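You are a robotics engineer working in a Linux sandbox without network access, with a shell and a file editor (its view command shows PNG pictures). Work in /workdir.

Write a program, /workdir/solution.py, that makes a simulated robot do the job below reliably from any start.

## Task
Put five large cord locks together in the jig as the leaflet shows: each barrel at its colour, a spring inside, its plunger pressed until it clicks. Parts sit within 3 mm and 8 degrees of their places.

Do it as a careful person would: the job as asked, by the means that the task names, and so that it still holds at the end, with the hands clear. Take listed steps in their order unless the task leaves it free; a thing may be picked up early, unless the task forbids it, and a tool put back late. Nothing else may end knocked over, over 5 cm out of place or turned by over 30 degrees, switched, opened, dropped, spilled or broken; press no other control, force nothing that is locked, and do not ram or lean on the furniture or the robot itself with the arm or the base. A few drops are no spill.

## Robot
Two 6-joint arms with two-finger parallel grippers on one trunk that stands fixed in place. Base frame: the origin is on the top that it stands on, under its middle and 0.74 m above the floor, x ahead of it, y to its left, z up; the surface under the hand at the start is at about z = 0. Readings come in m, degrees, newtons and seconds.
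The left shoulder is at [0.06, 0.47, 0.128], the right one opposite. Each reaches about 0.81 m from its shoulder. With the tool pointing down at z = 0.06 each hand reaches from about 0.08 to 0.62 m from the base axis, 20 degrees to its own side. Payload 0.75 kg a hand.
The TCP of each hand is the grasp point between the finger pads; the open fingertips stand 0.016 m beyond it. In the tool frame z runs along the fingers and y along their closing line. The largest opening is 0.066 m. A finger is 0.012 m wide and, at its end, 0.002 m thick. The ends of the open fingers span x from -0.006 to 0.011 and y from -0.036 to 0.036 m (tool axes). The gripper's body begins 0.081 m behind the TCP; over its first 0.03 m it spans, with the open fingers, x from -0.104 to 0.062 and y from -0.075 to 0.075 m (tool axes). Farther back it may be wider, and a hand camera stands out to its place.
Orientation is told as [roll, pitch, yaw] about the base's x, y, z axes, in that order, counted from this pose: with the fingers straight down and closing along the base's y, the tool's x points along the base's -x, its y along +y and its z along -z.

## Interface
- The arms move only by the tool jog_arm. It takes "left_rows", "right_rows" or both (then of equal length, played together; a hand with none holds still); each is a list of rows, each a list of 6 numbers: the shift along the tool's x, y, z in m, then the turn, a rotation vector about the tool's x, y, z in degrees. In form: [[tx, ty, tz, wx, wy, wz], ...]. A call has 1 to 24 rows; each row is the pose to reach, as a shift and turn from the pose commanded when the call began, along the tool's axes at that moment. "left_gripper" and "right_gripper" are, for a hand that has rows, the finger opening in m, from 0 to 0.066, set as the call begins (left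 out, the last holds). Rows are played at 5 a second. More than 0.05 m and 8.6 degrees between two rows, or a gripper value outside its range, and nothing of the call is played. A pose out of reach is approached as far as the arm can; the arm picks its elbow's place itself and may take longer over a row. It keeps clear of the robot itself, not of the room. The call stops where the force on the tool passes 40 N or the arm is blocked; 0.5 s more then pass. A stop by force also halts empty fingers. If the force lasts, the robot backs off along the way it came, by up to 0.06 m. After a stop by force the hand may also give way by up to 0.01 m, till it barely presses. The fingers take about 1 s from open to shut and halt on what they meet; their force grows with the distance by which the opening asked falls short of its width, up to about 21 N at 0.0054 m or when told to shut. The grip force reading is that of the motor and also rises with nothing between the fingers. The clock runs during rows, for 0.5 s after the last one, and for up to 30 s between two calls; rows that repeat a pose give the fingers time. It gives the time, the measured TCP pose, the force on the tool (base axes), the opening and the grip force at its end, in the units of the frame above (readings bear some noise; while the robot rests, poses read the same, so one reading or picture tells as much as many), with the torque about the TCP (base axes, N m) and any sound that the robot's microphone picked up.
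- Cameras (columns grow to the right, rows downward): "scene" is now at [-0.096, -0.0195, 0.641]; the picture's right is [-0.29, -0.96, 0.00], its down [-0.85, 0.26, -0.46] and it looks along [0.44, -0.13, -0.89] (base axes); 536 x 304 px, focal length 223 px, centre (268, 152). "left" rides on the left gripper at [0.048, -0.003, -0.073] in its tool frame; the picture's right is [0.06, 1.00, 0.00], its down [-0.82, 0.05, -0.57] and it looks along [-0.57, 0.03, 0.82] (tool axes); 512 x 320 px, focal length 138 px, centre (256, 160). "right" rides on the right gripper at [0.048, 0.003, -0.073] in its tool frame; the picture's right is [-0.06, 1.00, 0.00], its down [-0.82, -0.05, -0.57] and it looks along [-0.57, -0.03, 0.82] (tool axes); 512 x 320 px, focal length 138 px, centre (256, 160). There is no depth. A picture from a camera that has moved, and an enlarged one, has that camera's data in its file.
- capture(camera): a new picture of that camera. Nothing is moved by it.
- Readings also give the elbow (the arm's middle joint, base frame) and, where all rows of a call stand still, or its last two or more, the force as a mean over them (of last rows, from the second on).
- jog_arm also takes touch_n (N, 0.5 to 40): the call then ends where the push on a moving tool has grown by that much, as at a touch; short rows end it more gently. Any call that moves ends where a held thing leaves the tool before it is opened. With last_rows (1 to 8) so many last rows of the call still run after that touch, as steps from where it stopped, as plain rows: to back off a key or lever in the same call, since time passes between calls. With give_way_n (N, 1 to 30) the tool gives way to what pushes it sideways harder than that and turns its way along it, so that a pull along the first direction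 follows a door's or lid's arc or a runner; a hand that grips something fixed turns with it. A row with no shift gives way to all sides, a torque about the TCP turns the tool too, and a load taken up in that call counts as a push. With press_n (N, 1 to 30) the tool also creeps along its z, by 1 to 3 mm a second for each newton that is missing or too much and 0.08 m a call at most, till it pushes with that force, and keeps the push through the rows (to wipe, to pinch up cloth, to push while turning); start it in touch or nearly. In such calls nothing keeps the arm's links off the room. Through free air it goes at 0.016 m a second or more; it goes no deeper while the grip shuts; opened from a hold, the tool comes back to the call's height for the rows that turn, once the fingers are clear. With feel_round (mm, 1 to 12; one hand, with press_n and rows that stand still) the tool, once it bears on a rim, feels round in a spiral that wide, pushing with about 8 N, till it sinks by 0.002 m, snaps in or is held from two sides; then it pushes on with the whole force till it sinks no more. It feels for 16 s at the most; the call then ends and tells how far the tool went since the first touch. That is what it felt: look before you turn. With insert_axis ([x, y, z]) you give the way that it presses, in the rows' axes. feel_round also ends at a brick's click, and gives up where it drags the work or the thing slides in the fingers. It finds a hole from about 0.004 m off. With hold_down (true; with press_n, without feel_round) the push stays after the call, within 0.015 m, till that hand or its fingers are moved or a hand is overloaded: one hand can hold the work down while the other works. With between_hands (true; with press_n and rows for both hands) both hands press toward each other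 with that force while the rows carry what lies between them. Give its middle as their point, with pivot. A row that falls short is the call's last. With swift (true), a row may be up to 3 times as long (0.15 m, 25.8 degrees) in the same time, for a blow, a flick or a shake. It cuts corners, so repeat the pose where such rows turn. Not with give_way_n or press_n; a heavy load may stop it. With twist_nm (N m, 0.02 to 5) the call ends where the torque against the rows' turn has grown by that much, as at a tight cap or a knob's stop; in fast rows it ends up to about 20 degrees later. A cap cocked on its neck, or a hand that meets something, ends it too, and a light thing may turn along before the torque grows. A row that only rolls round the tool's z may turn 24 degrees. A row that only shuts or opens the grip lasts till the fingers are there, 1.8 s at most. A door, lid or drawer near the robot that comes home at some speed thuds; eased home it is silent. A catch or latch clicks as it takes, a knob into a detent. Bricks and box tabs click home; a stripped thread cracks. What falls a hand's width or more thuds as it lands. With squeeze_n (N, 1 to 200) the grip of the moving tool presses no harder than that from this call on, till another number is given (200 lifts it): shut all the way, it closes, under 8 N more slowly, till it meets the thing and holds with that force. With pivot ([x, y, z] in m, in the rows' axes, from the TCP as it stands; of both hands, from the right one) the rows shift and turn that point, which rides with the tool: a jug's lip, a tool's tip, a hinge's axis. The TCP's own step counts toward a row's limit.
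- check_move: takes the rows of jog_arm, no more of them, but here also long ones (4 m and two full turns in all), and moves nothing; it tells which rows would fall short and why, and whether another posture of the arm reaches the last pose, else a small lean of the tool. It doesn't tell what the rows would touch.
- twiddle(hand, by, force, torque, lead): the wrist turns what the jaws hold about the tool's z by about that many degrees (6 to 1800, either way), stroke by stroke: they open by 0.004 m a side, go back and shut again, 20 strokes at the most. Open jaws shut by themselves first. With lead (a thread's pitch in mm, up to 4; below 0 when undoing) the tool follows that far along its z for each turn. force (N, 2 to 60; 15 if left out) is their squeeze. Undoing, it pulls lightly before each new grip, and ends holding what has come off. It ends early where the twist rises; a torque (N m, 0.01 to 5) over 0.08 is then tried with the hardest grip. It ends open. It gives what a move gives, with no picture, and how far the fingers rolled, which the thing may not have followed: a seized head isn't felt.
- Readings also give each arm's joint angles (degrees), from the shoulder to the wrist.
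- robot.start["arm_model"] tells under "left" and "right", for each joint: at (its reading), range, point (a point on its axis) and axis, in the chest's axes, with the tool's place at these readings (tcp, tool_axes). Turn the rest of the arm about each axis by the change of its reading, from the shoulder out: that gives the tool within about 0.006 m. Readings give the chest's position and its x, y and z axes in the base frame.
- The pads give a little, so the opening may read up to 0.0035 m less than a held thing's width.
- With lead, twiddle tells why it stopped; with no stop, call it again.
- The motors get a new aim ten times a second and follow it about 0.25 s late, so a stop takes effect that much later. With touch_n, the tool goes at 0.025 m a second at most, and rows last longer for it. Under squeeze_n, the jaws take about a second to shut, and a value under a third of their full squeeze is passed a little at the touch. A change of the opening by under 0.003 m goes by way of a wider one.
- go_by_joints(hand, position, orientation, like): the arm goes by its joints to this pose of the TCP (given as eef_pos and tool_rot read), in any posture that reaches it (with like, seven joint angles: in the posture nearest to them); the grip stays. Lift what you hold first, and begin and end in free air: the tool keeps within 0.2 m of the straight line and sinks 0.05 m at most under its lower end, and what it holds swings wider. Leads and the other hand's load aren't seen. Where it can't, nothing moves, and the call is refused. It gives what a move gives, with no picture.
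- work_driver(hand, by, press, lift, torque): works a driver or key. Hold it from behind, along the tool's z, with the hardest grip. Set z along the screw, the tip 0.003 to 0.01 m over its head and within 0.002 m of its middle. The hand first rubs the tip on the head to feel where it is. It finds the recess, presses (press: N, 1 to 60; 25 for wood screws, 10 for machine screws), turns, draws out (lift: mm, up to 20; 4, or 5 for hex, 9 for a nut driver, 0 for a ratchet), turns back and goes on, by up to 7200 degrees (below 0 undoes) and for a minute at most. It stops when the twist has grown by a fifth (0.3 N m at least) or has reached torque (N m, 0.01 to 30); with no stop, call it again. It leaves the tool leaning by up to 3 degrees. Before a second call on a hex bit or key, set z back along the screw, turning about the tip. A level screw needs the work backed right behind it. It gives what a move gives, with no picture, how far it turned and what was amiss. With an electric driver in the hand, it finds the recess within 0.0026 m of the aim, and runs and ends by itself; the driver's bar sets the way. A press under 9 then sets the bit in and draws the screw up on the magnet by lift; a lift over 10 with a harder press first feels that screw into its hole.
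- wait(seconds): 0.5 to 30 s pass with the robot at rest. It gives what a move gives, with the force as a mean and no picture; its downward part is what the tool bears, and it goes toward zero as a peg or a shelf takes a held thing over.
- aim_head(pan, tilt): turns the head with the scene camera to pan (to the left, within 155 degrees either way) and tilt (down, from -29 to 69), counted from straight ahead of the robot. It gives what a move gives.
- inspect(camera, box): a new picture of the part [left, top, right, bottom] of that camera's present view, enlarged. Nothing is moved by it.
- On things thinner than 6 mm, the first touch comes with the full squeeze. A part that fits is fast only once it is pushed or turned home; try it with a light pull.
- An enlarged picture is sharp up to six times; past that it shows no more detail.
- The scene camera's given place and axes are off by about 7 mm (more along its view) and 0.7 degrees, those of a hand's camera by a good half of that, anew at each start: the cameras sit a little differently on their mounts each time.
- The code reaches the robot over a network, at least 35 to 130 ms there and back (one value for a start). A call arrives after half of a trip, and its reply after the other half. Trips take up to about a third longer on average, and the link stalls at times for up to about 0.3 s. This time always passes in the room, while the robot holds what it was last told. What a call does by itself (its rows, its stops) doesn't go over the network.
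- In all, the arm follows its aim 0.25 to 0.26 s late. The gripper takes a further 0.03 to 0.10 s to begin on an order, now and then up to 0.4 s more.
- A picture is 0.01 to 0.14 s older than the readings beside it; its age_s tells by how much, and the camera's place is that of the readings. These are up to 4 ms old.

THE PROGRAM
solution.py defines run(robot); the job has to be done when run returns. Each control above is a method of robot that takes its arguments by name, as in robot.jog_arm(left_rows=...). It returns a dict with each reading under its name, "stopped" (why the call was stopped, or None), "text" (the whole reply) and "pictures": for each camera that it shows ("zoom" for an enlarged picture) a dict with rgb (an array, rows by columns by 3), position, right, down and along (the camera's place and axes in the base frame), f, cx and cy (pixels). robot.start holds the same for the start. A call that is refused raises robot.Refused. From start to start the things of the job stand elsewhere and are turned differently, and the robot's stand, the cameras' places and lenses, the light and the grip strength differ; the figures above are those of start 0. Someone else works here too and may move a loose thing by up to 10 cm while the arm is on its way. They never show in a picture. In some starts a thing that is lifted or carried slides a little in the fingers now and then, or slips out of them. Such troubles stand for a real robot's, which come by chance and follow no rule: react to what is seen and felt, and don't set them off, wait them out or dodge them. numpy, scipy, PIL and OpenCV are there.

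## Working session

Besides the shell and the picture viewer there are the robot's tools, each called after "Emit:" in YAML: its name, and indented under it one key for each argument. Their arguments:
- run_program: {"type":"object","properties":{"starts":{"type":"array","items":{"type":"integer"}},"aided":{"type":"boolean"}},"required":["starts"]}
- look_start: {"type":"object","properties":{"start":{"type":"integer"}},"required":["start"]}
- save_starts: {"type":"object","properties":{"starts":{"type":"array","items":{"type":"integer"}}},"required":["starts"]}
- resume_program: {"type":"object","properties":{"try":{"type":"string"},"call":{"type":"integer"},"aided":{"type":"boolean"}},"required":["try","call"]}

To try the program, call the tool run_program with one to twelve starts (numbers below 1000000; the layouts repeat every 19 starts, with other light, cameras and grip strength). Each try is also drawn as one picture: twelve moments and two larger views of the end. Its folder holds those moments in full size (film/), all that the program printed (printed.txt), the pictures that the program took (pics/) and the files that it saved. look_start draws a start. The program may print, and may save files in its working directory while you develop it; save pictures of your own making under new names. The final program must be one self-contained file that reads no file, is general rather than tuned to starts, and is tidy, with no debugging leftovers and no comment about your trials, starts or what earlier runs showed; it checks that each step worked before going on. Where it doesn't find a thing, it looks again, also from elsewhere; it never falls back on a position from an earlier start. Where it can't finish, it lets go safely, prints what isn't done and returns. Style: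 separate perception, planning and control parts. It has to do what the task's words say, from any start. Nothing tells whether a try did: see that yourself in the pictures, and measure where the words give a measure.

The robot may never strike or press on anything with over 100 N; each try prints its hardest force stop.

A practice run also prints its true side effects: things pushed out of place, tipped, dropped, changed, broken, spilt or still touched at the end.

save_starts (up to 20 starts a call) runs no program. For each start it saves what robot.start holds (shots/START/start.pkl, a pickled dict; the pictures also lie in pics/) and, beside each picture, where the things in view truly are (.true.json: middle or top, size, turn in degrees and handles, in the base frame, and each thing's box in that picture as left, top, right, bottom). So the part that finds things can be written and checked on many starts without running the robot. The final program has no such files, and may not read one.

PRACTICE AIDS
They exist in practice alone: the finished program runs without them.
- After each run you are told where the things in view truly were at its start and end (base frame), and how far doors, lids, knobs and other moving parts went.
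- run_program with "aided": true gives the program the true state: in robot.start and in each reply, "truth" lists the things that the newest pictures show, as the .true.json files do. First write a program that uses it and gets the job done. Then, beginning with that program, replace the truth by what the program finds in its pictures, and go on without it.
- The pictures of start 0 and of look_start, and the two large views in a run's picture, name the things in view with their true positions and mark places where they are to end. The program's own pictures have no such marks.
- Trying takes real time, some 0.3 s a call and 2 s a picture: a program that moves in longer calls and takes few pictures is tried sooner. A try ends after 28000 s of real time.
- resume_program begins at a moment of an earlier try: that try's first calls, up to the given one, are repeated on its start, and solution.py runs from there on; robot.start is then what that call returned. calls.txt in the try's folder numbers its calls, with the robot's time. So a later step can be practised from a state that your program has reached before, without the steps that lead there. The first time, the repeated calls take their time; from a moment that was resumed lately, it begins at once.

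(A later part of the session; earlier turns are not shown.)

```bash
cd /workdir && cat src/30_view.py src/35_calib.py
```

```text
# ----------------------------------------------------------------------------------
# Perception: fitting shapes to the edges in a picture
# ----------------------------------------------------------------------------------

def camera_pose(picture):
    axes = np.array([picture[name] for name in ("right", "down", "along")]).T
    return pose(picture["position"], Rotation.from_matrix(axes).as_matrix())


class View:
    """A picture with its camera: `read` is where the robot puts it, `place` where it is."""

    def __init__(self, picture, rig, joints=None, read=None):
        self.rgb, self.f = np.asarray(picture["rgb"]), picture["f"]
        self.centre = np.array([picture["cx"], picture["cy"]]) - 0.5
        self.size = np.array(self.rgb.shape[1::-1])
        self.rig, self.joints = rig, joints
        self.read = camera_pose(picture) if read is None else read
        self.tone = cv2.GaussianBlur(16 * np.sqrt(self.rgb.astype(np.float32) + 8), (0, 0), 0.8)
        self.covered = np.zeros(self.rgb.shape[:2], np.uint8)
        self.update()

    def update(self):
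        self.place = self.rig.place(self.read, self.joints)
        self.back = inverse(self.place)

    def part(self, pixel, reach):
        """The same view, cut down to the surroundings of a pixel."""
        low = np.clip(np.round(pixel - reach), 0, self.size - 8).astype(int)
        high = np.clip(np.round(pixel + reach), low + 8, self.size).astype(int)
        part, window = copy.copy(self), (slice(low[1], high[1]), slice(low[0], high[0]))
        part.rgb, part.tone, part.covered = self.rgb[window], self.tone[window], self.covered[window]
        part.centre, part.size = self.centre - low, high - low
        return part

    def pixels(self, points):
        local = carry(self.back, points)
        return local[..., :2] / np.maximum(local[..., 2:], MM) * self.f + self.centre

    def ground(self, pixels, z=0.0):
        """Where the sight lines of these pixels come down to the height z."""
        slopes = (np.asarray(pixels) - self.centre) / self.f
        rays = np.insert(slopes, 2, 1.0, axis=-1) @ self.place[:3, :3].T
        eye = self.place[:3, 3]
        return eye + rays * (z - eye[2]) / np.minimum(rays[..., 2:], -1e-3)

    def scale(self, T):
        """Pixels to a metre at this pose."""
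        return self.f / norm(T[:3, 3] - self.place[:3, 3])

    def box(self, points, margin):
        """The part of the picture that holds these points, at most six times enlarged."""
        pixels = np.clip(self.pixels(points), 0, self.size)
        pad = margin * self.scale(pose(np.mean(points, 0)))
        low, high = pixels.min(0) - pad, pixels.max(0) + pad
        size = self.size * np.clip(((high - low) / self.size).max(), 1 / 6, 1)
        corner = np.clip((low + high - size) / 2, 0, self.size - size)
        return np.round(np.r_[corner, corner + size]).astype(int).tolist()

    def hull(self, points):
        """The outline of that part of a convex lump which lies before the camera."""
        depths = carry(self.back, points)[:, 2] - 10 * MM
        ahead, behind = depths > 0, depths <= 0
        shares = depths[ahead, None] / (depths[ahead, None] - depths[behind])
        cuts = points[ahead, None] + shares[..., None] * (points[behind] - points[ahead, None])
        corners = self.pixels(np.concatenate([points[ahead], cuts.reshape(-1, 3)]))
        return cv2.convexHull(np.round(corners).astype(np.int32)) if ahead.any() else None

    def cover(self, shape, T, margin=1.0 * MM):
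        """Leave out what lies behind this shape."""
        width = int(min(2 * margin * self.scale(T) + 3, 60))
        for lump in shape.lumps:
            hull = self.hull(carry(T, lump))
            if hull is not None:
                cv2.fillConvexPoly(self.covered, hull, 1)
                cv2.polylines(self.covered, [hull], True, 1, width)

    def cover_all_but(self, points):
        window = cv2.fillConvexPoly(np.zeros_like(self.covered), self.hull(points), 1)
        self.covered[cv2.erode(window, np.ones((5, 5))) == 0] = 1

    def shows(self, pixels):
        inside = ((pixels > 3) & (pixels < self.size - 4)).all(-1)
        index = np.where(inside[..., None], pixels + 0.5, 0).astype(int)
        return inside & (self.covered[index[..., 1], index[..., 0]] == 0)

    def sample(self, image, pixels):
        grid = pixels.astype(np.float32).reshape(len(pixels), -1, 2)
        values = cv2.remap(image, grid, None, cv2.INTER_LINEAR, borderMode=cv2.BORDER_REPLICATE)
        return values.reshape(*pixels.shape[:-1], -1)

    def outline(self, shape, T):
        """The edge points of a shape that face the camera, their pixels and their normals."""
        seen = shape.seen(carry(inverse(T), self.place[:3, 3]))
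        points = shape.points[seen]
        pixels = self.pixels(carry(T, points))
        tangents = unit(self.pixels(carry(T, points + 1e-4 * shape.tangents[seen])) - pixels)
        return points, pixels, tangents[:, ::-1] * (1, -1)

    def steps(self, pixels, normals, reach):
        """The steps in colour along each normal: how far off they lie, and how strong."""
        offsets = np.arange(-reach - 1, reach + 1.01, 0.5)
        across = offsets[None, :, None, None] * normals[:, None, None]
        along = np.array([-2.0, 0, 2])[:, None] * (normals[:, ::-1] * (-1, 1))[:, None, None]
        profile = self.sample(self.tone, pixels[:, None, None] + across + along).mean(2)
        slope = norm(profile[:, 2:] - profile[:, :-2])
        a, b, c = slope[:, :-2], slope[:, 1:-1], slope[:, 2:]
        peak = (b > a) & (b >= c)
        where = offsets[2:-2] + 0.25 * (a - c) / np.minimum(a - 2 * b + c, -1e-6)
        return np.where(peak, where, 0), np.where(peak, b, 0)

    def motion(self, T, points, normals):
        """How fast edge points move along their normals as the pose is nudged."""
        local = carry(self.back @ T, points)
        depth = local[:, 2:]
        push = np.c_[normals, -(normals * local[:, :2] / depth).sum(1)] * self.f / depth
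        push = push @ (self.back @ T)[:3, :3]
        return np.c_[push, np.cross(points, push)]


class Fit(NamedTuple):
    shape: Shape
    pose: np.ndarray
    quality: float
    covariance: np.ndarray


def fit(view, shape, guess, slack, blurs=(4, 2.5, 1.5, 1), start=None, faint=5.0):
    """Pull a shape onto the picture's edges; slack tells how far it may be from the guess."""
    T, prior = guess if start is None else start, np.diag(slack ** -2.0)
    for blur in blurs:
        points, pixels, normals = view.outline(shape, T)
        shown = view.shows(pixels)
        if shown.sum() < 12:
            return Fit(shape, guess, 0.0, np.diag(slack ** 2))
        points, pixels, normals = points[shown], pixels[shown], normals[shown]
        where, strength = view.steps(pixels, normals, int(3 * blur + 1))
        strength = strength ** 2 / (strength ** 2 + faint ** 2)
        for _ in range(6):
            gaps = where - ((view.pixels(carry(T, points)) - pixels) * normals).sum(1)[:, None]
            match = strength * np.exp(-0.5 * (gaps / blur) ** 2)
            total = match.sum(1)
            weight = total / (total + 0.2) * min(1, 100 / len(points)) / blur ** 4
            gap = (match * gaps).sum(1) / (total + 1e-9)
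            J = view.motion(T, points, normals)
            H = J.T @ (J * weight[:, None]) + prior
            T = T @ nudge(np.linalg.solve(H, J.T @ (weight * gap) - prior @ difference(guess, T)))
    return Fit(shape, T, match.max(1).mean(), np.linalg.inv(H))


def edge_maps(tone, blur, faint):
    """For eight directions, how near each pixel is to an edge of that direction."""
    gx, gy = cv2.Sobel(tone, cv2.CV_32F, 1, 0) / 8, cv2.Sobel(tone, cv2.CV_32F, 0, 1) / 8
    xx, xy, yy = (cv2.GaussianBlur(v.sum(2), (0, 0), 1.0) for v in (gx * gx, gx * gy, gy * gy))
    disc = cv2.getStructuringElement(cv2.MORPH_ELLIPSE, (2 * int(blur) + 1,) * 2)
    maps = []
    for angle in np.arange(8) * np.pi / 4:
        power = np.maximum((xx - yy) * np.cos(angle) + 2 * xy * np.sin(angle), 0)
        edge = power / (power + faint ** 2) * (power / (xx + yy + 1e-6)) ** 2
        maps.append(cv2.GaussianBlur(cv2.dilate(edge.astype(np.float32), disc), (0, 0), blur / 2))
    return np.array(maps)


def search(view, shape, starts, reach, slack, blur=3.0, faint=5.0, keep=3, loyalty=0.0):
    """Slide a shape from each start over a grid that reaches so far; the best fit.

    The fit that stays at the first start is favoured by the loyalty.
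    """
    step = 1.5 * blur / view.scale(starts[0])
    extent = norm(shape.points).max() + max(reach)
    if view.size.max() > 600:
        view = view.part(view.pixels(starts[0][:3, 3]), 1.3 * extent * view.scale(starts[0]))
    maps = edge_maps(view.tone, blur, faint)
    counts = np.ceil(np.array(reach) / (step * np.array([1, 1, 2]))).astype(int)
    axes = [np.linspace(-r, r, 2 * n + 1) for r, n in zip(reach, counts)]
    shifts = np.stack(np.meshgrid(*axes), -1).reshape(-1, 3)
    found = []
    for T in starts:
        points, _, normals = view.outline(shape, T)
        every = slice(None, None, len(points) // 120 + 1)
        ways = np.round(np.arctan2(normals[every, 1], normals[every, 0]) * 8 / np.pi).astype(int) % 8
        pixels = view.pixels(carry(T, points[every]) + shifts[:, None])
        shown = view.shows(pixels)
        index = np.where(shown[..., None], pixels + 0.5, 0).astype(int)
        scores = np.where(shown, maps[ways, index[..., 1], index[..., 0]], 0.2).mean(1)
        found.append((scores.max(), pose(shifts[scores.argmax()]) @ T))
    found.sort(key=lambda item: -item[0])
    blurs = (1.3 * blur, blur, (blur + 1) / 2, 1.3, 1)
    fits = [fit(view, shape, T, slack, blurs, faint=faint) for _, T in found[:keep]]
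    stay = fit(view, shape, starts[0], slack, blurs[1:], faint=faint)
    fits.append(stay._replace(quality=stay.quality + loyalty))
    return max(fits, key=lambda f: f.quality)


def fan(widest, step):
    """Angles to both sides at about this step, the middle one first."""
    return np.array(sorted(np.linspace(-widest, widest, 2 * int(np.ceil(widest / step)) + 1), key=abs))


def turned(T, angles):
    """The pose turned about the vertical by each of these degrees."""
    return [pose(T[:3, 3], turn((0, 0, a * DEG)) @ T[:3, :3]) for a in angles]


# ----------------------------------------------------------------------------------
# Perception: where the cameras and the hands truly are
# ----------------------------------------------------------------------------------

class Chain:
    """The six joints of an arm, from the robot's own model of it."""

    def __init__(self, start, side):
        model = start["arm_model"][side]
        self.used = [i for i, (low, high) in enumerate(model["range"]) if high > low]
        self.home, self.limits = (np.array(model[key])[self.used] * DEG for key in ("at", "range"))
        self.points = np.array(model["point"])[self.used] + start["chest position"]
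        self.axes = unit(np.array(model["axis"])[self.used])
        axes = Rotation.from_matrix(np.array(model["tool_axes"]).T).as_matrix()
        self.tool = pose(np.add(model["tcp"], start["chest position"]), axes)
        self.shoulder = self.points[1]

    def walk(self, joints):
        """The tool's pose, and each joint's point and axis."""
        R, shift, points, axes = np.eye(3), np.zeros(3), [], []
        for point, axis, angle in zip(self.points, self.axes, joints - self.home):
            points.append(R @ point + shift)
            axes.append(R @ axis)
            R = R @ turn(axis * angle)
            shift = points[-1] - R @ point
        return pose(shift, R) @ self.tool, np.array(points), np.array(axes)

    def forward(self, joints):
        return self.walk(joints)[0]

    def jacobian(self, joints):
        T, points, axes = self.walk(joints)
        return T, np.c_[np.cross(axes, T[:3, 3] - points), axes].T

    def solve(self, target, joints=None):
        """The joint angles for a pose of the tool, or None."""
        if joints is None:
            joints = self.home.copy()
            now, then = (T[:2, 3] - self.shoulder[:2] for T in (self.tool, target))
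            swing = wrap(np.arctan2(then[1], then[0]) - np.arctan2(now[1], now[0]))
            joints[0] += swing * self.axes[0, 2]
            joints[5] += wrap(yaw_of(target) - yaw_of(self.tool) - swing) * np.sign(self.axes[5, 2])
        for _ in range(40):
            T, J = self.jacobian(joints)
            gap = np.r_[target[:3, 3] - T[:3, 3], turn_vector(target[:3, :3] @ T[:3, :3].T)]
            if abs(gap).max() < 1e-6:
                return wrap(joints)
            step = np.linalg.solve(J.T @ J + 1e-7 * np.eye(6), J.T @ gap)
            joints = joints + step * min(1, 0.3 / abs(step).max())
            joints[2] = max(joints[2], self.limits[2, 0])
        return None

    def room(self, joints):
        """How far each joint is from its nearer limit; nothing if the pose has no solution."""
        if joints is None:
            return np.zeros(6)
        return np.minimum(joints - self.limits[:, 0], self.limits[:, 1] - joints)

    def levers(self, joints):
        """About how hard the arm's own weight turns each joint."""
        T, points, axes = self.walk(joints)
        masses = np.array([points[2], (points[2] + points[4]) / 2, (points[4] + T[:3, 3]) / 2])
        borne = np.array([[1, 1, 1], [1, 1, 1], [0, 1, 1], [0, 0, 1], [0, 0, 1], [0, 0, 0]])
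        arms = ((borne * (0.25, 0.35, 0.4))[..., None] * (masses - points[:, None])).sum(1)
        return axes[:, 1] * arms[:, 0] - axes[:, 0] * arms[:, 1]


class Rig:
    """A camera's flaws: how it sits and, on an arm, the joints' offsets and their sag."""

    def __init__(self, chain=None):
        self.chain = chain
        if chain is None:
            slack = spread((7, 7, 12), 0.8)
        else:
            slack = np.r_[spread((3, 3, 6), 0.6), np.full(6, 2.5 * DEG), np.full(4, 5 * DEG)]
        self.flaws, self.expected = np.zeros(len(slack)), np.zeros(len(slack))
        self.trust = np.diag(slack ** -2.0)

    def offsets(self, joints, flaws=None):
        flaws = self.flaws if flaws is None else flaws
        return flaws[6:12] + np.r_[0, flaws[12:], 0] * self.chain.levers(joints)

    def correction(self, joints, flaws=None):
        """What leads from a pose as read to the true one."""
        true = self.chain.forward(joints + self.offsets(joints, flaws))
        return true @ inverse(self.chain.forward(joints))

    def place(self, read, joints, flaws=None):
        flaws = self.flaws if flaws is None else flaws
        seated = read @ nudge(flaws[:6])
        return seated if self.chain is None else self.correction(joints, flaws) @ seated

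    def seat(self, mount, seen, covariance):
        """Take in where the camera has seen its own fingers."""
        J = np.array([difference(np.eye(4), mount @ nudge(d) @ inverse(mount))
                      for d in 1e-5 * np.eye(6)]) / 1e-5
        trust = J @ np.linalg.inv(covariance + np.diag(spread(0.2, 0.2) ** 2)) @ J.T
        pull = self.trust[:6, :6] @ self.expected[:6] + trust @ difference(mount, inverse(seen))
        self.trust[:6, :6] += trust
        self.expected[:6] = self.flaws[:6] = np.linalg.solve(self.trust[:6, :6], pull)


class Sighting:
    """How a camera saw something that stands on the table at an x, y and yaw."""

    def __init__(self, view, landmark, found, values):
        self.rig, self.read, self.joints = view.rig, view.read, view.joints
        self.landmark, self.seen = landmark, view.back @ found.pose
        self.oblong = found.shape is not SPRING
        covariance = 2 * found.covariance + np.diag(spread(0.3, 0.15) ** 2)
        self.weight = np.linalg.inv(np.linalg.cholesky(covariance))
        changed = [self.misfit(values + d) for d in 1e-5 * np.eye(len(values))]
        self.slopes = (np.array(changed) - self.misfit(values)) / 1e-5

    def misfit(self, values):
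        seen = self.rig.place(self.read, self.joints, values[3:]) @ self.seen
        yaw = yaw_of(seen) + wrap(values[2] - yaw_of(seen), np.pi) * self.oblong
        return self.weight @ difference(seen, flat(values[0], values[1], 0, yaw))


class Calibration:
    """Finds the flaws that make all sightings agree on things standing on the table."""

    def __init__(self, rigs):
        self.rigs, self.sightings, self.landmarks = rigs, [], {}

    def record(self, view, landmark, found):
        seen = np.r_[found.pose[:2, 3], yaw_of(found.pose)]
        self.landmarks.setdefault(landmark, seen)
        self.sightings.append(Sighting(view, landmark, found, np.r_[seen, view.rig.flaws]))

    def add(self, view, landmark, found):
        """Learn from a fit, and give its pose as it then stands."""
        self.record(view, landmark, found)
        self.solve()
        view.update()
        return self.latest(landmark)

    def latest(self, landmark):
        """Where the last sighting puts a thing, by all that is known now."""
        s = [s for s in self.sightings if s.landmark is landmark][-1]
        return s.rig.place(s.read, s.joints) @ s.seen

    def solve(self, rounds=5):
        blocks = {**{rig: rig.flaws for rig in self.rigs}, **self.landmarks}
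        ends = np.cumsum([len(block) for block in blocks.values()])
        slots = {key: np.arange(end - len(blocks[key]), end) for key, end in zip(blocks, ends)}
        for _ in range(rounds):
            H, pull = np.eye(ends[-1]), np.zeros(ends[-1])
            for rig in self.rigs:
                H[np.ix_(slots[rig], slots[rig])] += rig.trust
                pull[slots[rig]] += rig.trust @ (rig.expected - rig.flaws)
            for s in self.sightings:
                slot = np.r_[slots[s.landmark], slots[s.rig]]
                misfit = s.misfit(np.r_[blocks[s.landmark], s.rig.flaws])
                belief = 1 / np.sqrt(1 + misfit @ misfit / 9)
                H[np.ix_(slot, slot)] += belief * s.slopes @ s.slopes.T
                pull[slot] -= belief * s.slopes @ misfit
            step = np.linalg.solve(H, pull)
            for key, block in blocks.items():
                block += step[slots[key]]
```

```bash
cd /workdir && cat src/45_bench.py
```

```text
# ----------------------------------------------------------------------------------
# Perception: what is known of the bench, and the pictures that keep it true
# ----------------------------------------------------------------------------------

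class Thing:
    """A thing of the job: where it is, and where in the jig it belongs (in millimetres)."""

    def __init__(self, shape, colour=None, seat=(0, 0, 0)):
        self.shape, self.colour, self.seat = shape, colour, np.array(seat) * MM
        self.pose, self.flaw, self.tries = None, None, 0
        self.in_jig = self.clicked = self.done = False
        self.renew()

    def renew(self):
        """Earlier sightings no longer tell where it is."""
        self.landmark = object()

    def __str__(self):
        if self.shape is SPRING:
            return f"spring for the {self.colour} lock"
        return f"{self.colour or ''} {self.shape.name}".strip()


def panorama(robot, camera, rig, joints=None):
    """A camera's view, four times enlarged and pieced together, without its top and bottom."""
    height, width = robot.start["pictures"][camera]["rgb"].shape[:2]
    w, h = width // 4, height // 4
    tiles = [[robot.inspect(camera=camera, box=[x, y, x + w, y + h])["pictures"]["zoom"]
              for x in range(0, 4 * w, w)] for y in range(h // 2, 3 * h, h)]
    rgb = np.vstack([np.hstack([tile["rgb"] for tile in row]) for row in tiles])
    return View({**tiles[0][0], "rgb": rgb}, rig, joints)


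class Bench:
    """Keeps track of the jig and the parts."""

    def __init__(self, robot, arms):
        self.robot, self.rig = robot, Rig()
        self.calibration = Calibration([self.rig] + [arm.rig for arm in arms])
        self.jig, self.plate = Thing(BASE), Thing(PLATE, seat=(0, -ROW, BASE_TOP))
        self.parts = [self.plate]
        self.backdrop = self.clutter = None

    def add_locks(self, colours):
        for shape, z in ((BARREL, 0), (SPRING, SPRING_SEAT), (PLUNGER, PLUNGER_SEAT)):
            self.parts += [Thing(shape, colour, (x, 0, BASE_TOP + z))
                           for colour, x in zip(colours, POCKETS)]

    def mate(self, thing, shape):
        """The part of this shape that belongs to the same lock."""
        return next(part for part in self.parts if part.shape is shape and part.colour == thing.colour)

    def assembly(self, shown=lambda thing: True):
        """The jig with what stands in it, showing the edges of some of these things."""
        things = [part for part in self.parts if part.in_jig and part.shape is not SPRING]
        members = [(BASE, np.zeros(3))] + [(thing.shape, thing.seat) for thing in things]
        return Assembly(members, [i for i, thing in enumerate([self.jig] + things) if shown(thing)])

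    def record(self, thing, in_jig):
        thing.in_jig, thing.done, thing.pose = in_jig, False, None
        self.jig.shape = self.assembly()

    def standing(self):
        return [thing for thing in [self.jig] + self.parts if thing.pose is not None]

    def scene(self, pan, tilt):
        self.robot.aim_head(pan=pan, tilt=tilt)
        self.robot.wait(seconds=1)
        return panorama(self.robot, "scene", self.rig)

    def survey(self, view):
        """Go over a view of the whole table for the jig and for all parts that are not in it."""
        survey = Survey(view)
        for thing in (self.jig, self.plate):
            if not thing.in_jig:
                found = survey.block(thing.shape)
                if found is None:
                    raise Trouble(f"the {thing} isn't in sight")
                thing.renew()
                seen = self.calibration.add(view, thing.landmark, found)
                thing.pose = levelled(seen)
                if thing is self.plate and len(self.parts) == 1:
                    self.add_locks(survey.tab_colours(seen))
                view.cover(thing.shape, seen)
        self.place_parts(survey, [part for part in self.parts[1:] if not part.in_jig])
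        self.clutter = survey.clutter()
        if self.backdrop is None:
            self.backdrop = survey.backdrop()

    def seek(self, view):
        """Go over a further view for the parts that are still missing."""
        survey = Survey(view)
        for thing in self.standing():
            view.cover(thing.shape, thing.pose, 4 * MM)
        self.place_parts(survey, [part for part in self.parts[1:] if not part.in_jig and part.pose is None])

    def overview(self, arm):
        view = panorama(self.robot, arm.side, arm.rig, arm.joints)
        view.cover(fingers_shape(arm.width), arm.tool)
        return view

    def place_parts(self, survey, parts):
        for colour in COLOURS:
            group = [p for p in parts if ("white" if p.shape is SPRING else p.colour) == colour]
            finds = survey.parts(colour, [part.shape for part in group])
            finds.sort(key=lambda f: (inverse(self.jig.pose) @ f.pose)[0, 3])
            for part in group:
                find = next((f for f in finds if f.shape is part.shape), None)
                finds = [f for f in finds if f is not find]
                part.pose = None
                part.renew()
                if find is not None:
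                    part.pose = levelled(find.pose)
                    rough = find.covariance + np.diag(spread(1, 3) ** 2)
                    self.calibration.record(survey.view, part.landmark, find._replace(covariance=rough))
                    survey.view.cover(part.shape, find.pose, 5 * MM)

    def refresh(self):
        """Bring all places up to date with the calibration."""
        for thing in self.standing():
            if thing.landmark in self.calibration.landmarks:
                x, y, yaw = self.calibration.landmarks[thing.landmark]
                thing.pose = flat(x, y, 0, yaw_of(thing.pose) + wrap(yaw - yaw_of(thing.pose), np.pi))

    def look(self, arm, points, margin):
        """A picture from a hand's camera, enlarged round these points, its fingers left out."""
        view = View(arm.lens, arm.rig, arm.joints, arm.read @ arm.mount)
        reply = self.robot.inspect(camera=arm.side, box=view.box(points, margin))
        view = View(reply["pictures"]["zoom"], arm.rig, arm.joints, view.read)
        view.cover(fingers_shape(arm.width), arm.tool, 0.5 * MM)
        return view

    def see_fingers(self, arm):
        """Measure how a camera sits on its hand, and the table's tint in its pictures."""
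        fingers = fingers_shape(arm.width)
        view = self.look(arm, carry(arm.tool, fingers.points), 20 * MM)
        view.covered[:] = 0
        found = search(view, fingers, [arm.tool], (0.01, 0.01, 0.014), spread((4, 4, 6), 0.6), 3, 8)
        if found.quality < 0.6:
            raise Trouble(f"the {arm.side} camera doesn't show its fingers")
        arm.rig.seat(arm.mount, view.back @ found.pose, found.covariance)

    def see_block(self, arm, thing, reach, tilt, focus=None):
        """Measure the jig or the plate, which lies at most so far from where it was."""
        points = thing.shape.corners if focus is None else focus
        view = self.look(arm, carry(thing.pose, points), reach)
        if arm.load:
            view.cover(arm.load.shape, arm.tool @ arm.held)
        angle = reach / 0.2 / DEG
        starts = turned(thing.pose, fan(angle, 2))
        slack = spread(np.array([1, 1, 0.6]) * reach / MM, (tilt, tilt, angle))
        found = search(view, thing.shape, starts, (reach, reach, reach / 2), slack, 4, 8)
        if found.quality < 0.42:
            raise Trouble(f"the {thing} isn't where it was")
        thing.pose = self.calibration.add(view, thing.landmark, found)
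        return view

    def confirm_jig(self, arm):
        """Check that the jig has stayed where this hand last saw it."""
        jig = self.jig
        jig.pose = self.calibration.latest(jig.landmark)
        view = self.look(arm, carry(jig.pose, jig.shape.corners), 5 * MM)
        view.cover(arm.load.shape, arm.tool @ arm.held)
        found = search(view, jig.shape, [jig.pose], (0, 0, 0), spread(1.5, 0.5), 3, 8)
        if found.quality < 0.4:
            raise Trouble(f"the {jig} isn't where it was")

    def see_part(self, arm, part, reach):
        """Measure a part on the table, which stands at most so far from where it was."""
        view = self.look(arm, carry(part.pose, part.shape.corners), reach + 4 * MM)
        angles = [0] if part.shape is SPRING else fan(12, 6)
        slack = spread((10, 10, 1.5), (0.6, 0.6, 1 if part.shape is SPRING else 8))
        found = search(view, part.shape, turned(part.pose, angles), (reach, reach, 0), slack, 4, 4)
        if found.quality < 0.4:
            raise Trouble(f"the {part} isn't where it was")
        part.pose = self.calibration.add(view, part.landmark, found)

    def see_load(self, arm):
        """Measure how the part sits in the fingers."""
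        shape, guess = arm.load.shape, arm.tool @ arm.held
        if not arm.holds(shape):
            raise Trouble(f"the {arm.load} has slipped out of the fingers")
        view = self.look(arm, carry(guess, shape.corners), 7 * MM)
        if shape is SPRING:
            found = search(view, shape, [guess], (1.5 * MM, 1.5 * MM, 8 * MM),
                           spread((0.7, 0.7, 2), 0.6), 2, 4, loyalty=0.04)
        else:
            starts = [arm.tool @ swung(angle) @ arm.held for angle in fan(12, 6)]
            found = search(view, shape, starts, (3 * MM, 3 * MM, 7 * MM),
                           spread((1.5, 1, 2), (1, 3, 2)), 4, 4, loyalty=0.04)
        if found.quality < 0.35:
            raise Trouble(f"the {arm.load} doesn't show in the fingers")
        arm.held = inverse(arm.tool) @ found.pose

    def see_place(self, arm, thing):
        """Look at a part's place: the view, and the jig's pose as its other members give it."""
        view = self.look(arm, carry(self.jig.pose, self.surroundings(thing)), 8 * MM)
        others = self.assembly(lambda other: other is not thing)
        found = search(view, others, turned(self.jig.pose, fan(2, 2)), (10 * MM, 10 * MM, 5 * MM),
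                       spread(5, (0.7, 0.7, 2)), 4, 8)
        if found.quality < 0.4:
            raise Trouble(f"the {self.jig} isn't where it was")
        self.jig.pose = found.pose
        return view, found.pose

    def see_seated(self, arm, thing):
        """Measure a part that has been left in the jig, and give how far it is off its seat."""
        view, T = self.see_place(arm, thing)
        found = search(view, self.assembly(lambda other: other is thing), [T], (MM, MM, 14 * MM),
                       spread((1, 1, 4), (1, 1, 0.5)), 3, 4, loyalty=0.05)
        corners = thing.shape.corners + thing.seat
        gaps = carry(inverse(T) @ found.pose, corners) - corners
        if found.quality < 0.4 or gaps[:, 2].max() < -5 * MM:
            self.record(thing, False)
            raise Trouble(f"the {thing} isn't in its place")
        thing.pose = found.pose @ pose(thing.seat)
        return gaps[:, 2].max()

    def see_spring(self, arm, spring):
        """Which way along the jig a spring leans in its barrel, seen from above: -1, 0 or 1."""
        view, T = self.see_place(arm, spring)
        view.cover_all_but(carry(T, oval(10.9, 7.9, RIM - 1, POWER, spring.seat[0] / MM) * MM))
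        qualities = {}
        for lean in (0, -1, 1):
            cocked = pose((-2 * MM * lean, 0, 5 * MM * abs(lean)), turn((0, 30 * DEG * lean, 0)))
            found = search(view, SPRING, [T @ pose(spring.seat) @ cocked], (MM, MM, 0), spread(1, 3), 2, 3)
            qualities[lean] = found.quality + 0.06 * abs(lean)
        if max(qualities.values()) < 0.5:
            self.record(spring, False)
            raise Trouble(f"the {spring} isn't in its barrel")
        return max(qualities, key=qualities.get)

    @staticmethod
    def surroundings(thing):
        """Points of the jig round a part's place."""
        if thing.shape is PLATE:
            return BASE.corners
        return np.concatenate([oblong(0.04, 0.03, z * MM, *thing.seat[:2]) for z in (BASE_TOP, RIM)])
```

```bash
cd /workdir && cat src/40_find.py src/50_control.py
```

```text
# ----------------------------------------------------------------------------------
# Perception: finding the things on the table
# ----------------------------------------------------------------------------------

# Log ratios red to green and green to blue, less those of the table. Metal counts as white.
TINTS = {"red": (0.85, -0.35), "yellow": (0.05, 0.75), "green": (-0.7, 0.05),
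         "blue": (-0.65, -0.8), "white": (-0.17, -0.26)}
TABLE = np.array([(x, y, 0) for x in np.linspace(0.08, 0.45, 20) for y in np.linspace(-0.35, 0.35, 30)])


def chroma(rgb):
    logs = np.log(cv2.GaussianBlur(rgb, (0, 0), 1.0).astype(np.float32) + 12)
    return logs[..., :2] - logs[..., 1:]


def colour_names(tints):
    """For each tint the index of its colour, or -1 for the table."""
    references = np.array([TINTS[colour] for colour in COLOURS], np.float32)
    along = tints @ unit(references).T
    best = along.argmax(-1)
    strength = along.max(-1) / norm(references)[best]
    white = COLOURS.index("white")
    best = np.where((best == COLOURS.index("blue")) & (strength < 0.6), white, best)
    best = np.where((best == white) & (along[..., white] > 0.62), COLOURS.index("blue"), best)
    return np.where(along.max(-1) > np.where(best == white, 0.13, 0.33), best, -1)


def silhouette(view, shape, T, window):
    mask = np.zeros(view.covered[window].shape, np.uint8)
    for lump in shape.lumps:
        corners = view.pixels(carry(T, lump)) - (window[1].start, window[0].start)
        cv2.fillConvexPoly(mask, cv2.convexHull(np.round(corners * 8).astype(np.int32)), 1, shift=3)
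    return mask


def disc(size):
    return cv2.getStructuringElement(cv2.MORPH_ELLIPSE, (int(size) | 1,) * 2)


def filling(view, shape, T, mask):
    """How much better a mask fills a shape's silhouette than the band round it."""
    band = 4 * MM * view.scale(T)
    corners = view.pixels(carry(T, shape.corners))
    low = np.clip(corners.min(0) - band, 0, view.size - 2).astype(int)
    high = np.clip(corners.max(0) + band, low + 1, view.size).astype(int)
    window = slice(low[1], high[1]), slice(low[0], high[0])
    inside, free = silhouette(view, shape, T, window), view.covered[window] == 0
    round_it = cv2.dilate(inside, disc(2 * band)) - cv2.dilate(inside, disc(band / 2))
    within, outside = (mask[window][(area > 0) & free] for area in (inside, round_it))
    return within.sum() / max(len(within), 0.5 * inside.sum(), 1) - outside.sum() / max(len(outside), 1)


def tint_at(view, points):
    """The tint that most of these points have, or None if they don't show."""
    pixels = view.pixels(points)
    pixels = pixels[view.shows(pixels)]
    return np.median(view.sample(chroma(view.rgb), pixels), 0) if len(pixels) else None


def colour_gaps(tint):
    """How unlike each of the five colours a tint is."""
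    references = np.array([TINTS[colour] for colour in COLOURS])
    shares = np.clip(references @ tint / norm(references) ** 2, 0.6, 2.5)
    return norm(tint - shares[:, None] * references)


class Survey:
    """Finds things anywhere in a view of the table, first by colour and then by shape."""

    CELL = 4 * MM
    GRID = np.stack(np.meshgrid(np.arange(-0.12, 0.7, CELL), np.arange(-0.62, 0.62, CELL)), -1)

    def __init__(self, view):
        self.view, self.tint = view, tint_at(view, TABLE)
        self.names = colour_names(chroma(view.rgb) - self.tint)
        self.slack = spread((10, 10, 2), (1, 1, 10))

    def plan(self, z, mask):
        """A mask of the picture, laid out on the level at this height; 1 where it doesn't show."""
        pixels = self.view.pixels(np.insert(self.GRID, 2, z, -1))
        inside = ((pixels > 0) & (pixels < self.view.size)).all(-1)
        return np.where(inside, self.view.sample(mask.astype(np.float32), pixels)[..., 0], 1)

    def block(self, shape):
        """The jig or the plate: the long thing that this shape fits best."""
        cell, (*half, top) = self.CELL, shape.lumps[0].max(0)
        other = self.plan(top, self.names >= 0)
        offsets, peaks = np.stack(np.meshgrid(*[np.arange(-36, 37) * cell] * 2), -1), []
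        for yaw in np.arange(0, 180, 4) * DEG:
            outside = (abs(offsets @ turn((0, 0, yaw))[:2, :2]) - half).max(-1)
            inner, rim = outside < 0, (outside > cell) & (outside < 4 * cell)
            score = cv2.filter2D(other, -1, (inner / inner.sum() - rim / rim.sum()).astype(np.float32))
            best = (score == cv2.dilate(score, disc(15))) & (score > 0.3)
            for row, column in np.argwhere(best[12:-12, 30:-30]) + (12, 30):
                peaks.append((score[row, column], flat(*self.GRID[row, column], 0, yaw)))
        places = []
        for _, T in sorted(peaks, key=lambda peak: -peak[0]):
            if all(norm(T[:2, 3] - P[:2, 3]) > 0.03 for P in places):
                places.append(T)
        fits = [search(self.view, shape, turned(T, way + fan(3, 1)), (0.014, 0.014, 0),
                       spread((10, 10, 10), (1, 1, 3)), keep=2) for T in places[:5] for way in (0, 180)]
        return max((f for f in fits if f.quality > 0.38), key=lambda f: f.quality, default=None)

    def tab_colours(self, plate):
        """The colours of the plate's tabs, from its small hole to its large one."""
        patches = [carry(plate, oblong(5, 2, PLATE_TOP, x, -18.3) * MM) for x in POCKETS]
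        gaps = np.array([colour_gaps(tint_at(self.view, patch) - self.tint) for patch in patches])
        order = min(itertools.permutations(range(5)), key=lambda p: gaps[range(5), p].sum())
        return [COLOURS[i] for i in order]

    def backdrop(self):
        """For each row of the grid, the x at which the leaflet or the wall begins."""
        filled = cv2.morphologyEx(self.plan(0, self.names >= 0), cv2.MORPH_CLOSE, np.ones((3, 3)))
        large = cv2.morphologyEx(cv2.medianBlur(filled, 5), cv2.MORPH_OPEN, np.ones((25, 25)))
        ahead = (large > 0.5) & (self.GRID[..., 0] > 0.25)
        return cv2.erode(np.where(ahead, self.GRID[..., 0], 1.0).min(1), np.ones((9, 1))).ravel()

    def clutter(self):
        """The points of the table that bear something which is not covered in the view."""
        strange = (self.names >= 0) & (self.view.covered == 0)
        return self.GRID[cv2.erode(self.plan(0, strange), np.ones((2, 2))) > 0.5]

    def spots(self, mask, size):
        """The places where a patch of about this size stands out of a mask."""
        pixels = size * self.view.scale(pose(self.view.ground(self.view.size / 2)))
        inner, outer = (cv2.GaussianBlur(mask, (0, 0), pixels * s) for s in (0.3, 0.8))
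        score = inner - outer
        peaks = (score == cv2.dilate(score, disc(pixels))) & (score > 0.22) & (inner > 0.5)
        return [pixel for pixel in np.argwhere(peaks)[:, ::-1]
                if (abs(self.view.ground(pixel)[:2] - (0.28, 0)) < (0.34, 0.6)).all()]

    def identify(self, shape, mask, pixel):
        T = flat(*self.view.ground(pixel, shape.size[2] / 2)[:2])
        view = self.view.part(pixel, 45 * MM * self.view.scale(T))
        starts = turned(T, [0] if shape is SPRING else range(0, 180, 15))
        found = search(view, shape, starts, (7 * MM, 7 * MM, 0), self.slack, blur=1.5)
        return found._replace(quality=found.quality * filling(self.view, shape, found.pose, mask))

    def parts(self, colour, shapes):
        """The best way to account for these shapes among the patches of one colour."""
        mask = ((self.names == COLOURS.index(colour)) & (self.view.covered == 0)).astype(np.float32)
        finds = [self.identify(shape, mask, pixel) for shape in set(shapes)
                 for pixel in self.spots(mask, shape.size[0] + 1 * MM)]
        finds = sorted((f for f in finds if f.quality > 0.3), key=lambda f: -f.quality)

        def gather(first):
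            chosen = []
            for f in [first] + finds:
                room = sum(c.shape is f.shape for c in chosen) < shapes.count(f.shape)
                if room and all(norm(f.pose[:2, 3] - c.pose[:2, 3]) > 13 * MM for c in chosen):
                    chosen.append(f)
            return chosen
        return max(map(gather, finds), key=lambda fs: sum(f.quality for f in fs), default=[])


# ----------------------------------------------------------------------------------
# Control: an arm with soft joints
# ----------------------------------------------------------------------------------

DOWN = pose(rotation=np.diag([-1.0, 1.0, -1.0]))
WIDEST = 0.066


class Link:
    """The robot's controls, with a count of the clicks that its microphone has picked up."""

    def __init__(self, robot):
        self.robot, self.start, self.clicks = robot, robot.start, 0

    def __getattr__(self, control):
        def call(**arguments):
            try:
                reply = getattr(self.robot, control)(**arguments)
            except self.robot.Refused as refusal:
                raise Trouble(f"{control} was refused: {refusal}") from None
            sounds = str(reply.get("heard"))
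            self.clicks += sounds.count("snap") + sounds.count("click") - sounds.count("pop")
            return reply
        return call


class Arm:
    """Moves a hand to true poses, allowing for the arm's flaws, its sag and its friction."""

    RETREAT = np.array([0.8, -3.0, -1.5, 1.2, 1.4, 1.2]) * DEG
    LIFTING = np.array([0, -1.7, -1.0, 0, 1.0, 0]) * DEG
    FIRM = 12.0

    def __init__(self, robot, side):
        self.robot, self.side = robot, side
        self.chain = Chain(robot.start, side)
        self.rig = Rig(self.chain)
        self.note(robot.start)
        self.command, self.adrift = self.read, True
        self.lead, self.stretched = np.zeros(6), False
        self.lens = robot.start["pictures"][side]
        self.mount = inverse(self.read) @ camera_pose(self.lens)
        self.load = self.held = self.origin = None

    def note(self, reply):
        angles = Rotation.from_euler("xyz", reply[self.side + "_tool_rot"], degrees=True)
        self.read = pose(reply[self.side + "_eef_pos"], angles.as_matrix()) @ DOWN
        self.joints = np.array(reply[self.side + "_joint angles"])[self.chain.used] * DEG
        self.width = reply[self.side + "_grip_width"]
        self.force = np.array(reply[self.side + "_wrist_force"])
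        self.reply = reply

    @property
    def tool(self):
        return self.rig.correction(self.joints) @ self.read

    def holds(self, shape):
        """Whether the fingers stand as far apart as a part of this shape keeps them."""
        return -4.5 * MM < self.width - shape.size[1] < 2 * MM

    def joints_for(self, target, near=None):
        """The joint readings at which the tool truly has this pose."""
        joints = self.chain.solve(target, near)
        if joints is None:
            raise Trouble(f"the {self.side} arm can't reach that far")
        return joints - self.rig.offsets(joints)

    def aimed(self):
        """The joint angles of the present command."""
        joints = self.chain.solve(self.command, self.joints)
        return self.joints if joints is None else joints

    def play(self, way, opening=None, **options):
        """Command these joint angles in turn."""
        path = [self.command]
        for T in map(self.chain.forward, way):
            begin = path[-1]
            step = difference(begin, T)
            count = int(max(norm(step[:3]) / 0.045, norm(step[3:]) / (8 * DEG))) + 1
            path += [between(begin, T, (i + 1) / count) for i in range(count)]
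        if opening is not None:
            options[self.side + "_gripper"] = opening
        for first in range(1, len(path), 24):
            piece = path[first:first + 24]
            rows = [difference(self.command, T) / (1, 1, 1, DEG, DEG, DEG) for T in piece]
            options[self.side + "_rows"] = np.round(rows, 6).tolist()
            self.note(self.robot.jog_arm(**options))
            self.command = piece[-1]
            if self.reply["stopped"] or "out of reach" in self.reply["text"]:
                self.command, self.adrift = self.read, True
                raise Trouble(self.reply["stopped"] or f"the {self.side} arm fell short")

    def line(self, begin, goal, step=0.04):
        """Joint angles along a straight line, with the wrist turning the way that it can."""
        a, b = (self.chain.forward(joints)[:3, 3] for joints in (begin, goal))
        count = int(max(norm(b - a) / step, abs(goal - begin).max() / (7.5 * DEG))) + 1
        way = []
        for share in np.arange(1, count) / count:
            joints = begin + share * (goal - begin)
            T = pose(a + share * (b - a), self.chain.forward(joints)[:3, :3])
            straight = self.chain.solve(T, joints)
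            way.append(joints if straight is None or abs(straight - joints).max() > 1 else straight)
        return way + [goal]

    def route(self, goal):
        """A line from the present command, bent out where the hand would come near the trunk."""
        begin = self.aimed()
        way = self.line(begin, goal)
        nearest = min(way, key=lambda joints: trunk_gap(self.chain.forward(joints)))
        T = self.chain.forward(nearest)
        if nearest is not goal and trunk_gap(T) < 0.045:
            via = self.chain.solve(pose((0.08, 0, 0)) @ T, nearest)
            if via is not None:
                return self.line(begin, via) + self.line(via, goal)
        return way

    def move(self, target):
        way = self.route(self.joints_for(target))
        self.play(way + way[-1:])

    def prepare(self, target):
        """Get ready to work at another place. Far out, the shoulder rises as the tool sinks."""
        J = self.chain.jacobian(self.joints_for(raised(target, 8 * MM)))[1]
        self.stretched = np.linalg.solve(J, np.eye(6)[2])[1] > 0
        self.lead = self.LIFTING * np.eye(6)[1] * self.stretched

    def land(self, target, run=0.0, **options):
        """Come down so far onto a pose, each joint turning as it will go on to, so that friction repeats."""
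        high, goal = (self.joints_for(T) + self.lead for T in (raised(target, run), target))
        J, back = self.chain.jacobian(high)[1], self.RETREAT.copy()
        back[3] *= -np.sign(J[:3, 0] @ J[:3, 3])
        if self.stretched:
            back[1] *= -1
            back[2] += (15 * MM - J[2] @ back) / J[2, 2]
        way = self.route(high + back) + [high + back / 2, high + back / 5]
        self.play(way + self.line(way[-1], goal, 8 * MM) + [goal], **options)

    def learn(self, target, gain):
        tool = self.tool
        gap = np.r_[target[:3, 3] - tool[:3, 3], turn_vector(target[:3, :3] @ tool[:3, :3].T)]
        J = self.chain.jacobian(self.joints + self.rig.offsets(self.joints))[1]
        self.lead = np.clip(self.lead + gain * np.linalg.solve(J, gap), -6 * DEG, 6 * DEG)

    def miss(self, target, points):
        """How far sideways these points of the tool are from their places at this pose."""
        gaps = carry(self.tool, points) - carry(target, points)
        return max(norm(gaps[:, :2]).max(), abs(gaps[:, 2]).max() / 3)

    def settle(self, target, points, within, run=0.0, tries=8):
        """Land until these points of the tool are that near their places; false if they never are."""
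        for attempt in range(tries):
            self.land(target, run)
            miss = self.miss(target, points)
            if miss < within:
                return True
            self.learn(target, 1.0 if miss > 2.5 * MM and attempt < 2 else 0.6)
        return False

    def glide(self, target, lead=None, step=4 * MM):
        """Go slowly on to a near pose; the command keeps its present lead unless one is given."""
        begin = self.aimed()
        goal = self.joints_for(target, begin) + (begin - self.joints if lead is None else lead)
        self.play(self.line(begin, goal, step) + [goal])

    def excess(self, target):
        return self.tool[2, 3] - target[2, 3]

    def sink(self, target):
        """Go down onto a near pose by halves, since a joint that sticks can make the tool overshoot."""
        for _ in range(5):
            excess = self.excess(target)
            if excess < 0.7 * MM or self.force[2] > self.FIRM:
                break
            left = excess / 2 if excess > 6 * MM else 0
            self.glide(raised(target, left))
            if self.excess(target) > left + 0.7 * (excess - left) > 2 * MM:
                break

    def push(self, target):
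        """Bear down by one more small step, straight toward a pose."""
        self.glide(raised(target, self.excess(target) - 3 * MM))

    def ease(self):
        """Stop bearing down."""
        if self.force[2] > self.FIRM / 2:
            self.glide(self.tool, self.lead)

    def wiggle(self, radius):
        """Circle about the present command, so that a part on a chamfer can slip in."""
        middle = self.aimed()
        circle = [pose((radius * np.cos(t), radius * np.sin(t), 0)) for t in np.arange(14) * np.pi / 6]
        self.play([self.chain.solve(T @ self.command, middle) for T in circle] + [middle] * 2)

    def lift(self, target):
        """Go up to a pose: straight, or else drawing back toward the shoulder."""
        inward = np.r_[unit(self.chain.shoulder[:2] - target[:2, 3]), 0]
        poses = [pose(inward * back) @ target for back in np.arange(0, 0.1, 0.01)]
        poses = (T for T in poses if self.chain.room(self.chain.solve(T))[2] > 8 * DEG)
        self.glide(next(poses, target), self.LIFTING, 12 * MM)
        if self.adrift:
            self.anchor()

    def grip(self, opening, **options):
        self.play([self.aimed()] * 6, opening, **options)

    def anchor(self):
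        """Make the robot's command and the one kept here the same again."""
        angles = Rotation.from_matrix((self.command @ DOWN)[:3, :3]).as_euler("xyz", degrees=True)
        self.note(self.robot.go_by_joints(
            hand=self.side, position=self.command[:3, 3].tolist(), orientation=angles.tolist(),
            like=list(self.reply[self.side + "_joint angles"])))
        self.adrift = False
```

```bash
cd /workdir && cat src/60_plan.py
```

```text
# ----------------------------------------------------------------------------------
# Planning: which hand takes a part, and how
# ----------------------------------------------------------------------------------

class Handling(NamedTuple):
    """In millimetres: how deep the fingers take a part, and heights of its foot in the jig."""
    depth: float
    clear: float
    mouth: float
    home: float
    within: float


HANDLING = {
    PLATE: Handling(depth=11, clear=PIN_TOP, mouth=PIN_TOP, home=BASE_TOP, within=1.4),
    BARREL: Handling(depth=12, clear=RIM, mouth=BASE_TOP + PLATE_TOP, home=BASE_TOP, within=0.9),
    SPRING: Handling(depth=7, clear=RIM, mouth=RIM, home=RIM - 6, within=1.0),
    PLUNGER: Handling(depth=11, clear=RIM + 18, mouth=RIM, home=RIM - 14, within=0.9),
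}
TIPS = np.array([(x, y, 16) for x in (-2, 8) for y in (-12, 12)]) * MM
CRUISE = 0.09
# Sections of a finger: z, its thickness, and its two edges in x.
FINGER = ((16, 2.4, -2, 8), (10, 5, -4, 9), (4, 7.5, -6, 10), (-6, 12, -10, 12.5), (-18, 17, -14, 15),
          (-32, 23, -20, 18), (-45, 40, -24, 22))


class Plan(NamedTuple):
    cost: float
    arm: Arm
    start: np.ndarray
    grip: np.ndarray
    spot: np.ndarray = None


def opening_for(shape):
    return shape.size[1] + 13 * MM


def finger_points(opening):
    points = [(x, y, z) for z, thick, back, front in FINGER
              for x in (back, (back + front) / 2, front) for y in (0, thick)]
    points = np.array(points) * MM + (0, opening / 2, 0)
    return np.concatenate([points, points * (1, -1, 1)])


def grips_for(shape):
    """Poses of the tool in a part's frame: across its narrow way, leaning about the closing line."""
    height = shape.size[2] - HANDLING[shape].depth * MM + TIPS[0, 2] - PAD[2]
    return [flat(0, 0, height, yaw) @ DOWN @ pose(rotation=turn((0, lean * DEG, 0))) @ pose(-PAD)
            for yaw in (0, np.pi) for lean in (0, -10, 10, -20, 20, -30, 30)]


def stances(thing):
    """The poses that look the same as the one that a part has."""
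    return turned(thing.pose, range(0, 360, {PLATE: 360, SPRING: 30}.get(thing.shape, 180)))


def aloft(tool, held=None, shape=None):
    """The pose above this one at which the hand and its load clear everything."""
    points = TIPS if held is None else np.concatenate([TIPS, carry(held, shape.corners)])
    return raised(tool, max(CRUISE - carry(tool, points)[:, 2].min(), 0))


def footprint(shape):
    """Points that cover the table under a shape."""
    a, b = (np.linspace(-half, half, int(half / 0.006) + 2) for half in shape.lumps[0].max(0)[:2])
    return np.array([(x, y, 0) for x in a for y in b])


def gap_to(points, things):
    """How near the points come to the boxes round these things' lumps."""
    gap = np.inf
    for thing in things:
        if norm(points - thing.pose[:3, 3]).min() < norm(thing.shape.corners).max() + 0.06:
            local = carry(inverse(thing.pose), points)
            for lump in thing.shape.lumps:
                beyond = np.maximum(lump.min(0) - local, local - lump.max(0))
                gap = min(gap, norm(np.maximum(beyond, 0)).min())
    return gap


def shortfall(value, enough, unit_step):
    return (max(enough - value, 0) / unit_step) ** 2


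class Planner:
    """Weighs the ways to bring a part to its place."""

    RELAY = 4.0

    def __init__(self, arms, bench):
        self.arms, self.bench = arms, bench

    def posture_cost(self, arm, tool):
        if norm(tool[:2, 3] - arm.chain.shoulder[:2]) > 0.72:
            return np.inf
        joints = arm.chain.solve(tool)
        room = arm.chain.room(joints) / DEG
        if room.min() < 12:
            return np.inf
        body, points = carry(tool, BODY), arm.chain.walk(joints)[1]
        rows = np.interp(body[:, 1], Survey.GRID[:, 0, 1], self.bench.backdrop)
        leaflet = (rows + body[:, 2] * np.tan(20 * DEG) - body[:, 0]).min()
        forearm = norm(np.linspace(points[2, :2], points[4, :2], 12)).min()
        return (shortfall(room[2], 56, 12) + shortfall(joints[4] / DEG, 30, 10)
                + shortfall(leaflet, 0.02, 0.008) + shortfall(trunk_gap(tool), 0.07, 0.015)
                + shortfall(forearm, 0.1, 0.015))

    def cost(self, arm, thing, place, grip, crowded=True):
        """How awkward it is to hold a part at a place with this grip."""
        tool = place @ grip
        cost = self.posture_cost(arm, aloft(tool, inverse(grip), thing.shape)) / 2
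        if cost == np.inf:
            return cost
        others = [other for other in self.bench.standing() if other is not thing and crowded]
        gap = gap_to(carry(tool, finger_points(opening_for(thing.shape))), others)
        lean = tilt_of(tool @ DOWN) / (30 * DEG)
        return cost + self.posture_cost(arm, tool) / 2 + shortfall(gap, 0.006, 0.002) + lean ** 2

    def seat_of(self, thing):
        height = HANDLING[thing.shape].home * MM
        return levelled(self.bench.jig.pose) @ pose((*thing.seat[:2], height))

    def free_spots(self, thing):
        """Clear places on the table that both hands reach well: the best poses, with their costs."""
        taken = [carry(other.pose, footprint(other.shape))[:, :2]
                 for other in self.bench.standing() if other is not thing]
        obstacles = KDTree(np.concatenate(taken + [self.bench.clutter]))
        spots, points = [], footprint(thing.shape)
        for x, y in itertools.product(np.arange(0.12, 0.4, 0.02), np.arange(-0.2, 0.21, 0.02)):
            reach = max(norm(arm.chain.shoulder[:2] - (x, y)) for arm in self.arms)
            cost = shortfall(0.48, reach, 0.04) + shortfall(np.hypot(x, y), 0.17, 0.03)
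            for spot in turned(flat(x, y), range(0, 360, 30)):
                gap = obstacles.query(carry(spot, points)[:, :2])[0].min()
                spots.append((cost + shortfall(gap, 0.035, 0.012) + shortfall(gap, 0.015, 0.002), spot))
        return sorted(spots, key=cost_of)[:36]

    def puts(self, thing):
        """Each hand with each grip, and how awkward it is at the part's place in the jig."""
        return [Plan(self.cost(arm, thing, self.seat_of(thing), grip, False), arm, None, grip)
                for arm in self.arms for grip in grips_for(thing.shape)]

    def plan(self, thing):
        """The easiest way: straight into the jig, or first to a spot for another grip."""
        puts = self.puts(thing)
        takes = [min((put._replace(cost=self.cost(put.arm, thing, start, put.grip), start=start)
                      for start in stances(thing)), key=cost_of) for put in puts]
        plans = [take._replace(cost=take.cost + put.cost) for take, put in zip(takes, puts)]
        if min(map(cost_of, plans)) > self.RELAY:
            plans += self.relays(thing, sorted(takes, key=cost_of)[:3], sorted(puts, key=cost_of)[:3])
        best = min(plans, key=cost_of)
        if best.cost == np.inf:
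            raise Trouble(f"no hand can bring the {thing} to its place")
        return best

    def relays(self, thing, takes, puts):
        plans = []
        for cost, spot in self.free_spots(thing):
            onward = min(put.cost + self.cost(put.arm, thing, spot, put.grip) for put in puts)
            for take in takes:
                total = cost + onward + take.cost + self.cost(take.arm, thing, spot, take.grip)
                plans.append(take._replace(cost=total + self.RELAY, spot=spot))
        return plans

    def resting_place(self, arm):
        """Where a hand can best stand the part that it holds."""
        spots = self.free_spots(arm.load) + [(1.0, arm.origin)] * (arm.origin is not None)
        return min(((cost + self.cost(arm, arm.load, spot, inverse(arm.held)), spot)
                    for cost, spot in spots), key=cost_of)[1]

    def viewpoint(self, arm, thing, yaw, lean, roll):
        """A pose from which a hand's camera sees a thing, slanting as much as the reach asks."""
        point = thing.pose[:3, 3] + (0, 0, 0.015)
        outward = point[:2] - arm.chain.shoulder[:2]
        heading = turn((0, 0, np.arctan2(outward[1], outward[0])))
        for slant in np.arange(0, 61, 10) * DEG:
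            R = heading @ turn((0, -slant, 0)) @ turn((0, 0, yaw * DEG)) @ DOWN[:3, :3]
            R = R @ turn((0, lean * DEG, 0)) @ turn((roll * DEG, 0, 0))
            tool = pose(point - R @ (0.02, 0, 0.1 / max(-R[2, 2], 0.45)), R)
            if self.posture_cost(arm, tool) < 2:
                return tool
        return None

    def overhead(self, arm, point):
        """A pose, turned little from the present one, whose camera looks straight down on a point."""
        poses = []
        for yaw, lean in itertools.product((0, -45, 45, -90, 90, 180), range(-30, 31, 10)):
            tool = flat(0, 0, 0, yaw_of(arm.tool @ DOWN) + yaw * DEG) @ DOWN @ swung(lean)
            camera = tool @ arm.mount
            if -camera[2, 2] > np.cos(37 * DEG):
                tool = aloft(pose(np.r_[point[:2] - camera[:2, 3], 0]) @ tool)
                poses.append((self.posture_cost(arm, tool) + abs(yaw) / 90 + abs(lean) / 60, tool))
        return min(poses, key=cost_of)[1]


def cost_of(plan):
    return plan[0]
```

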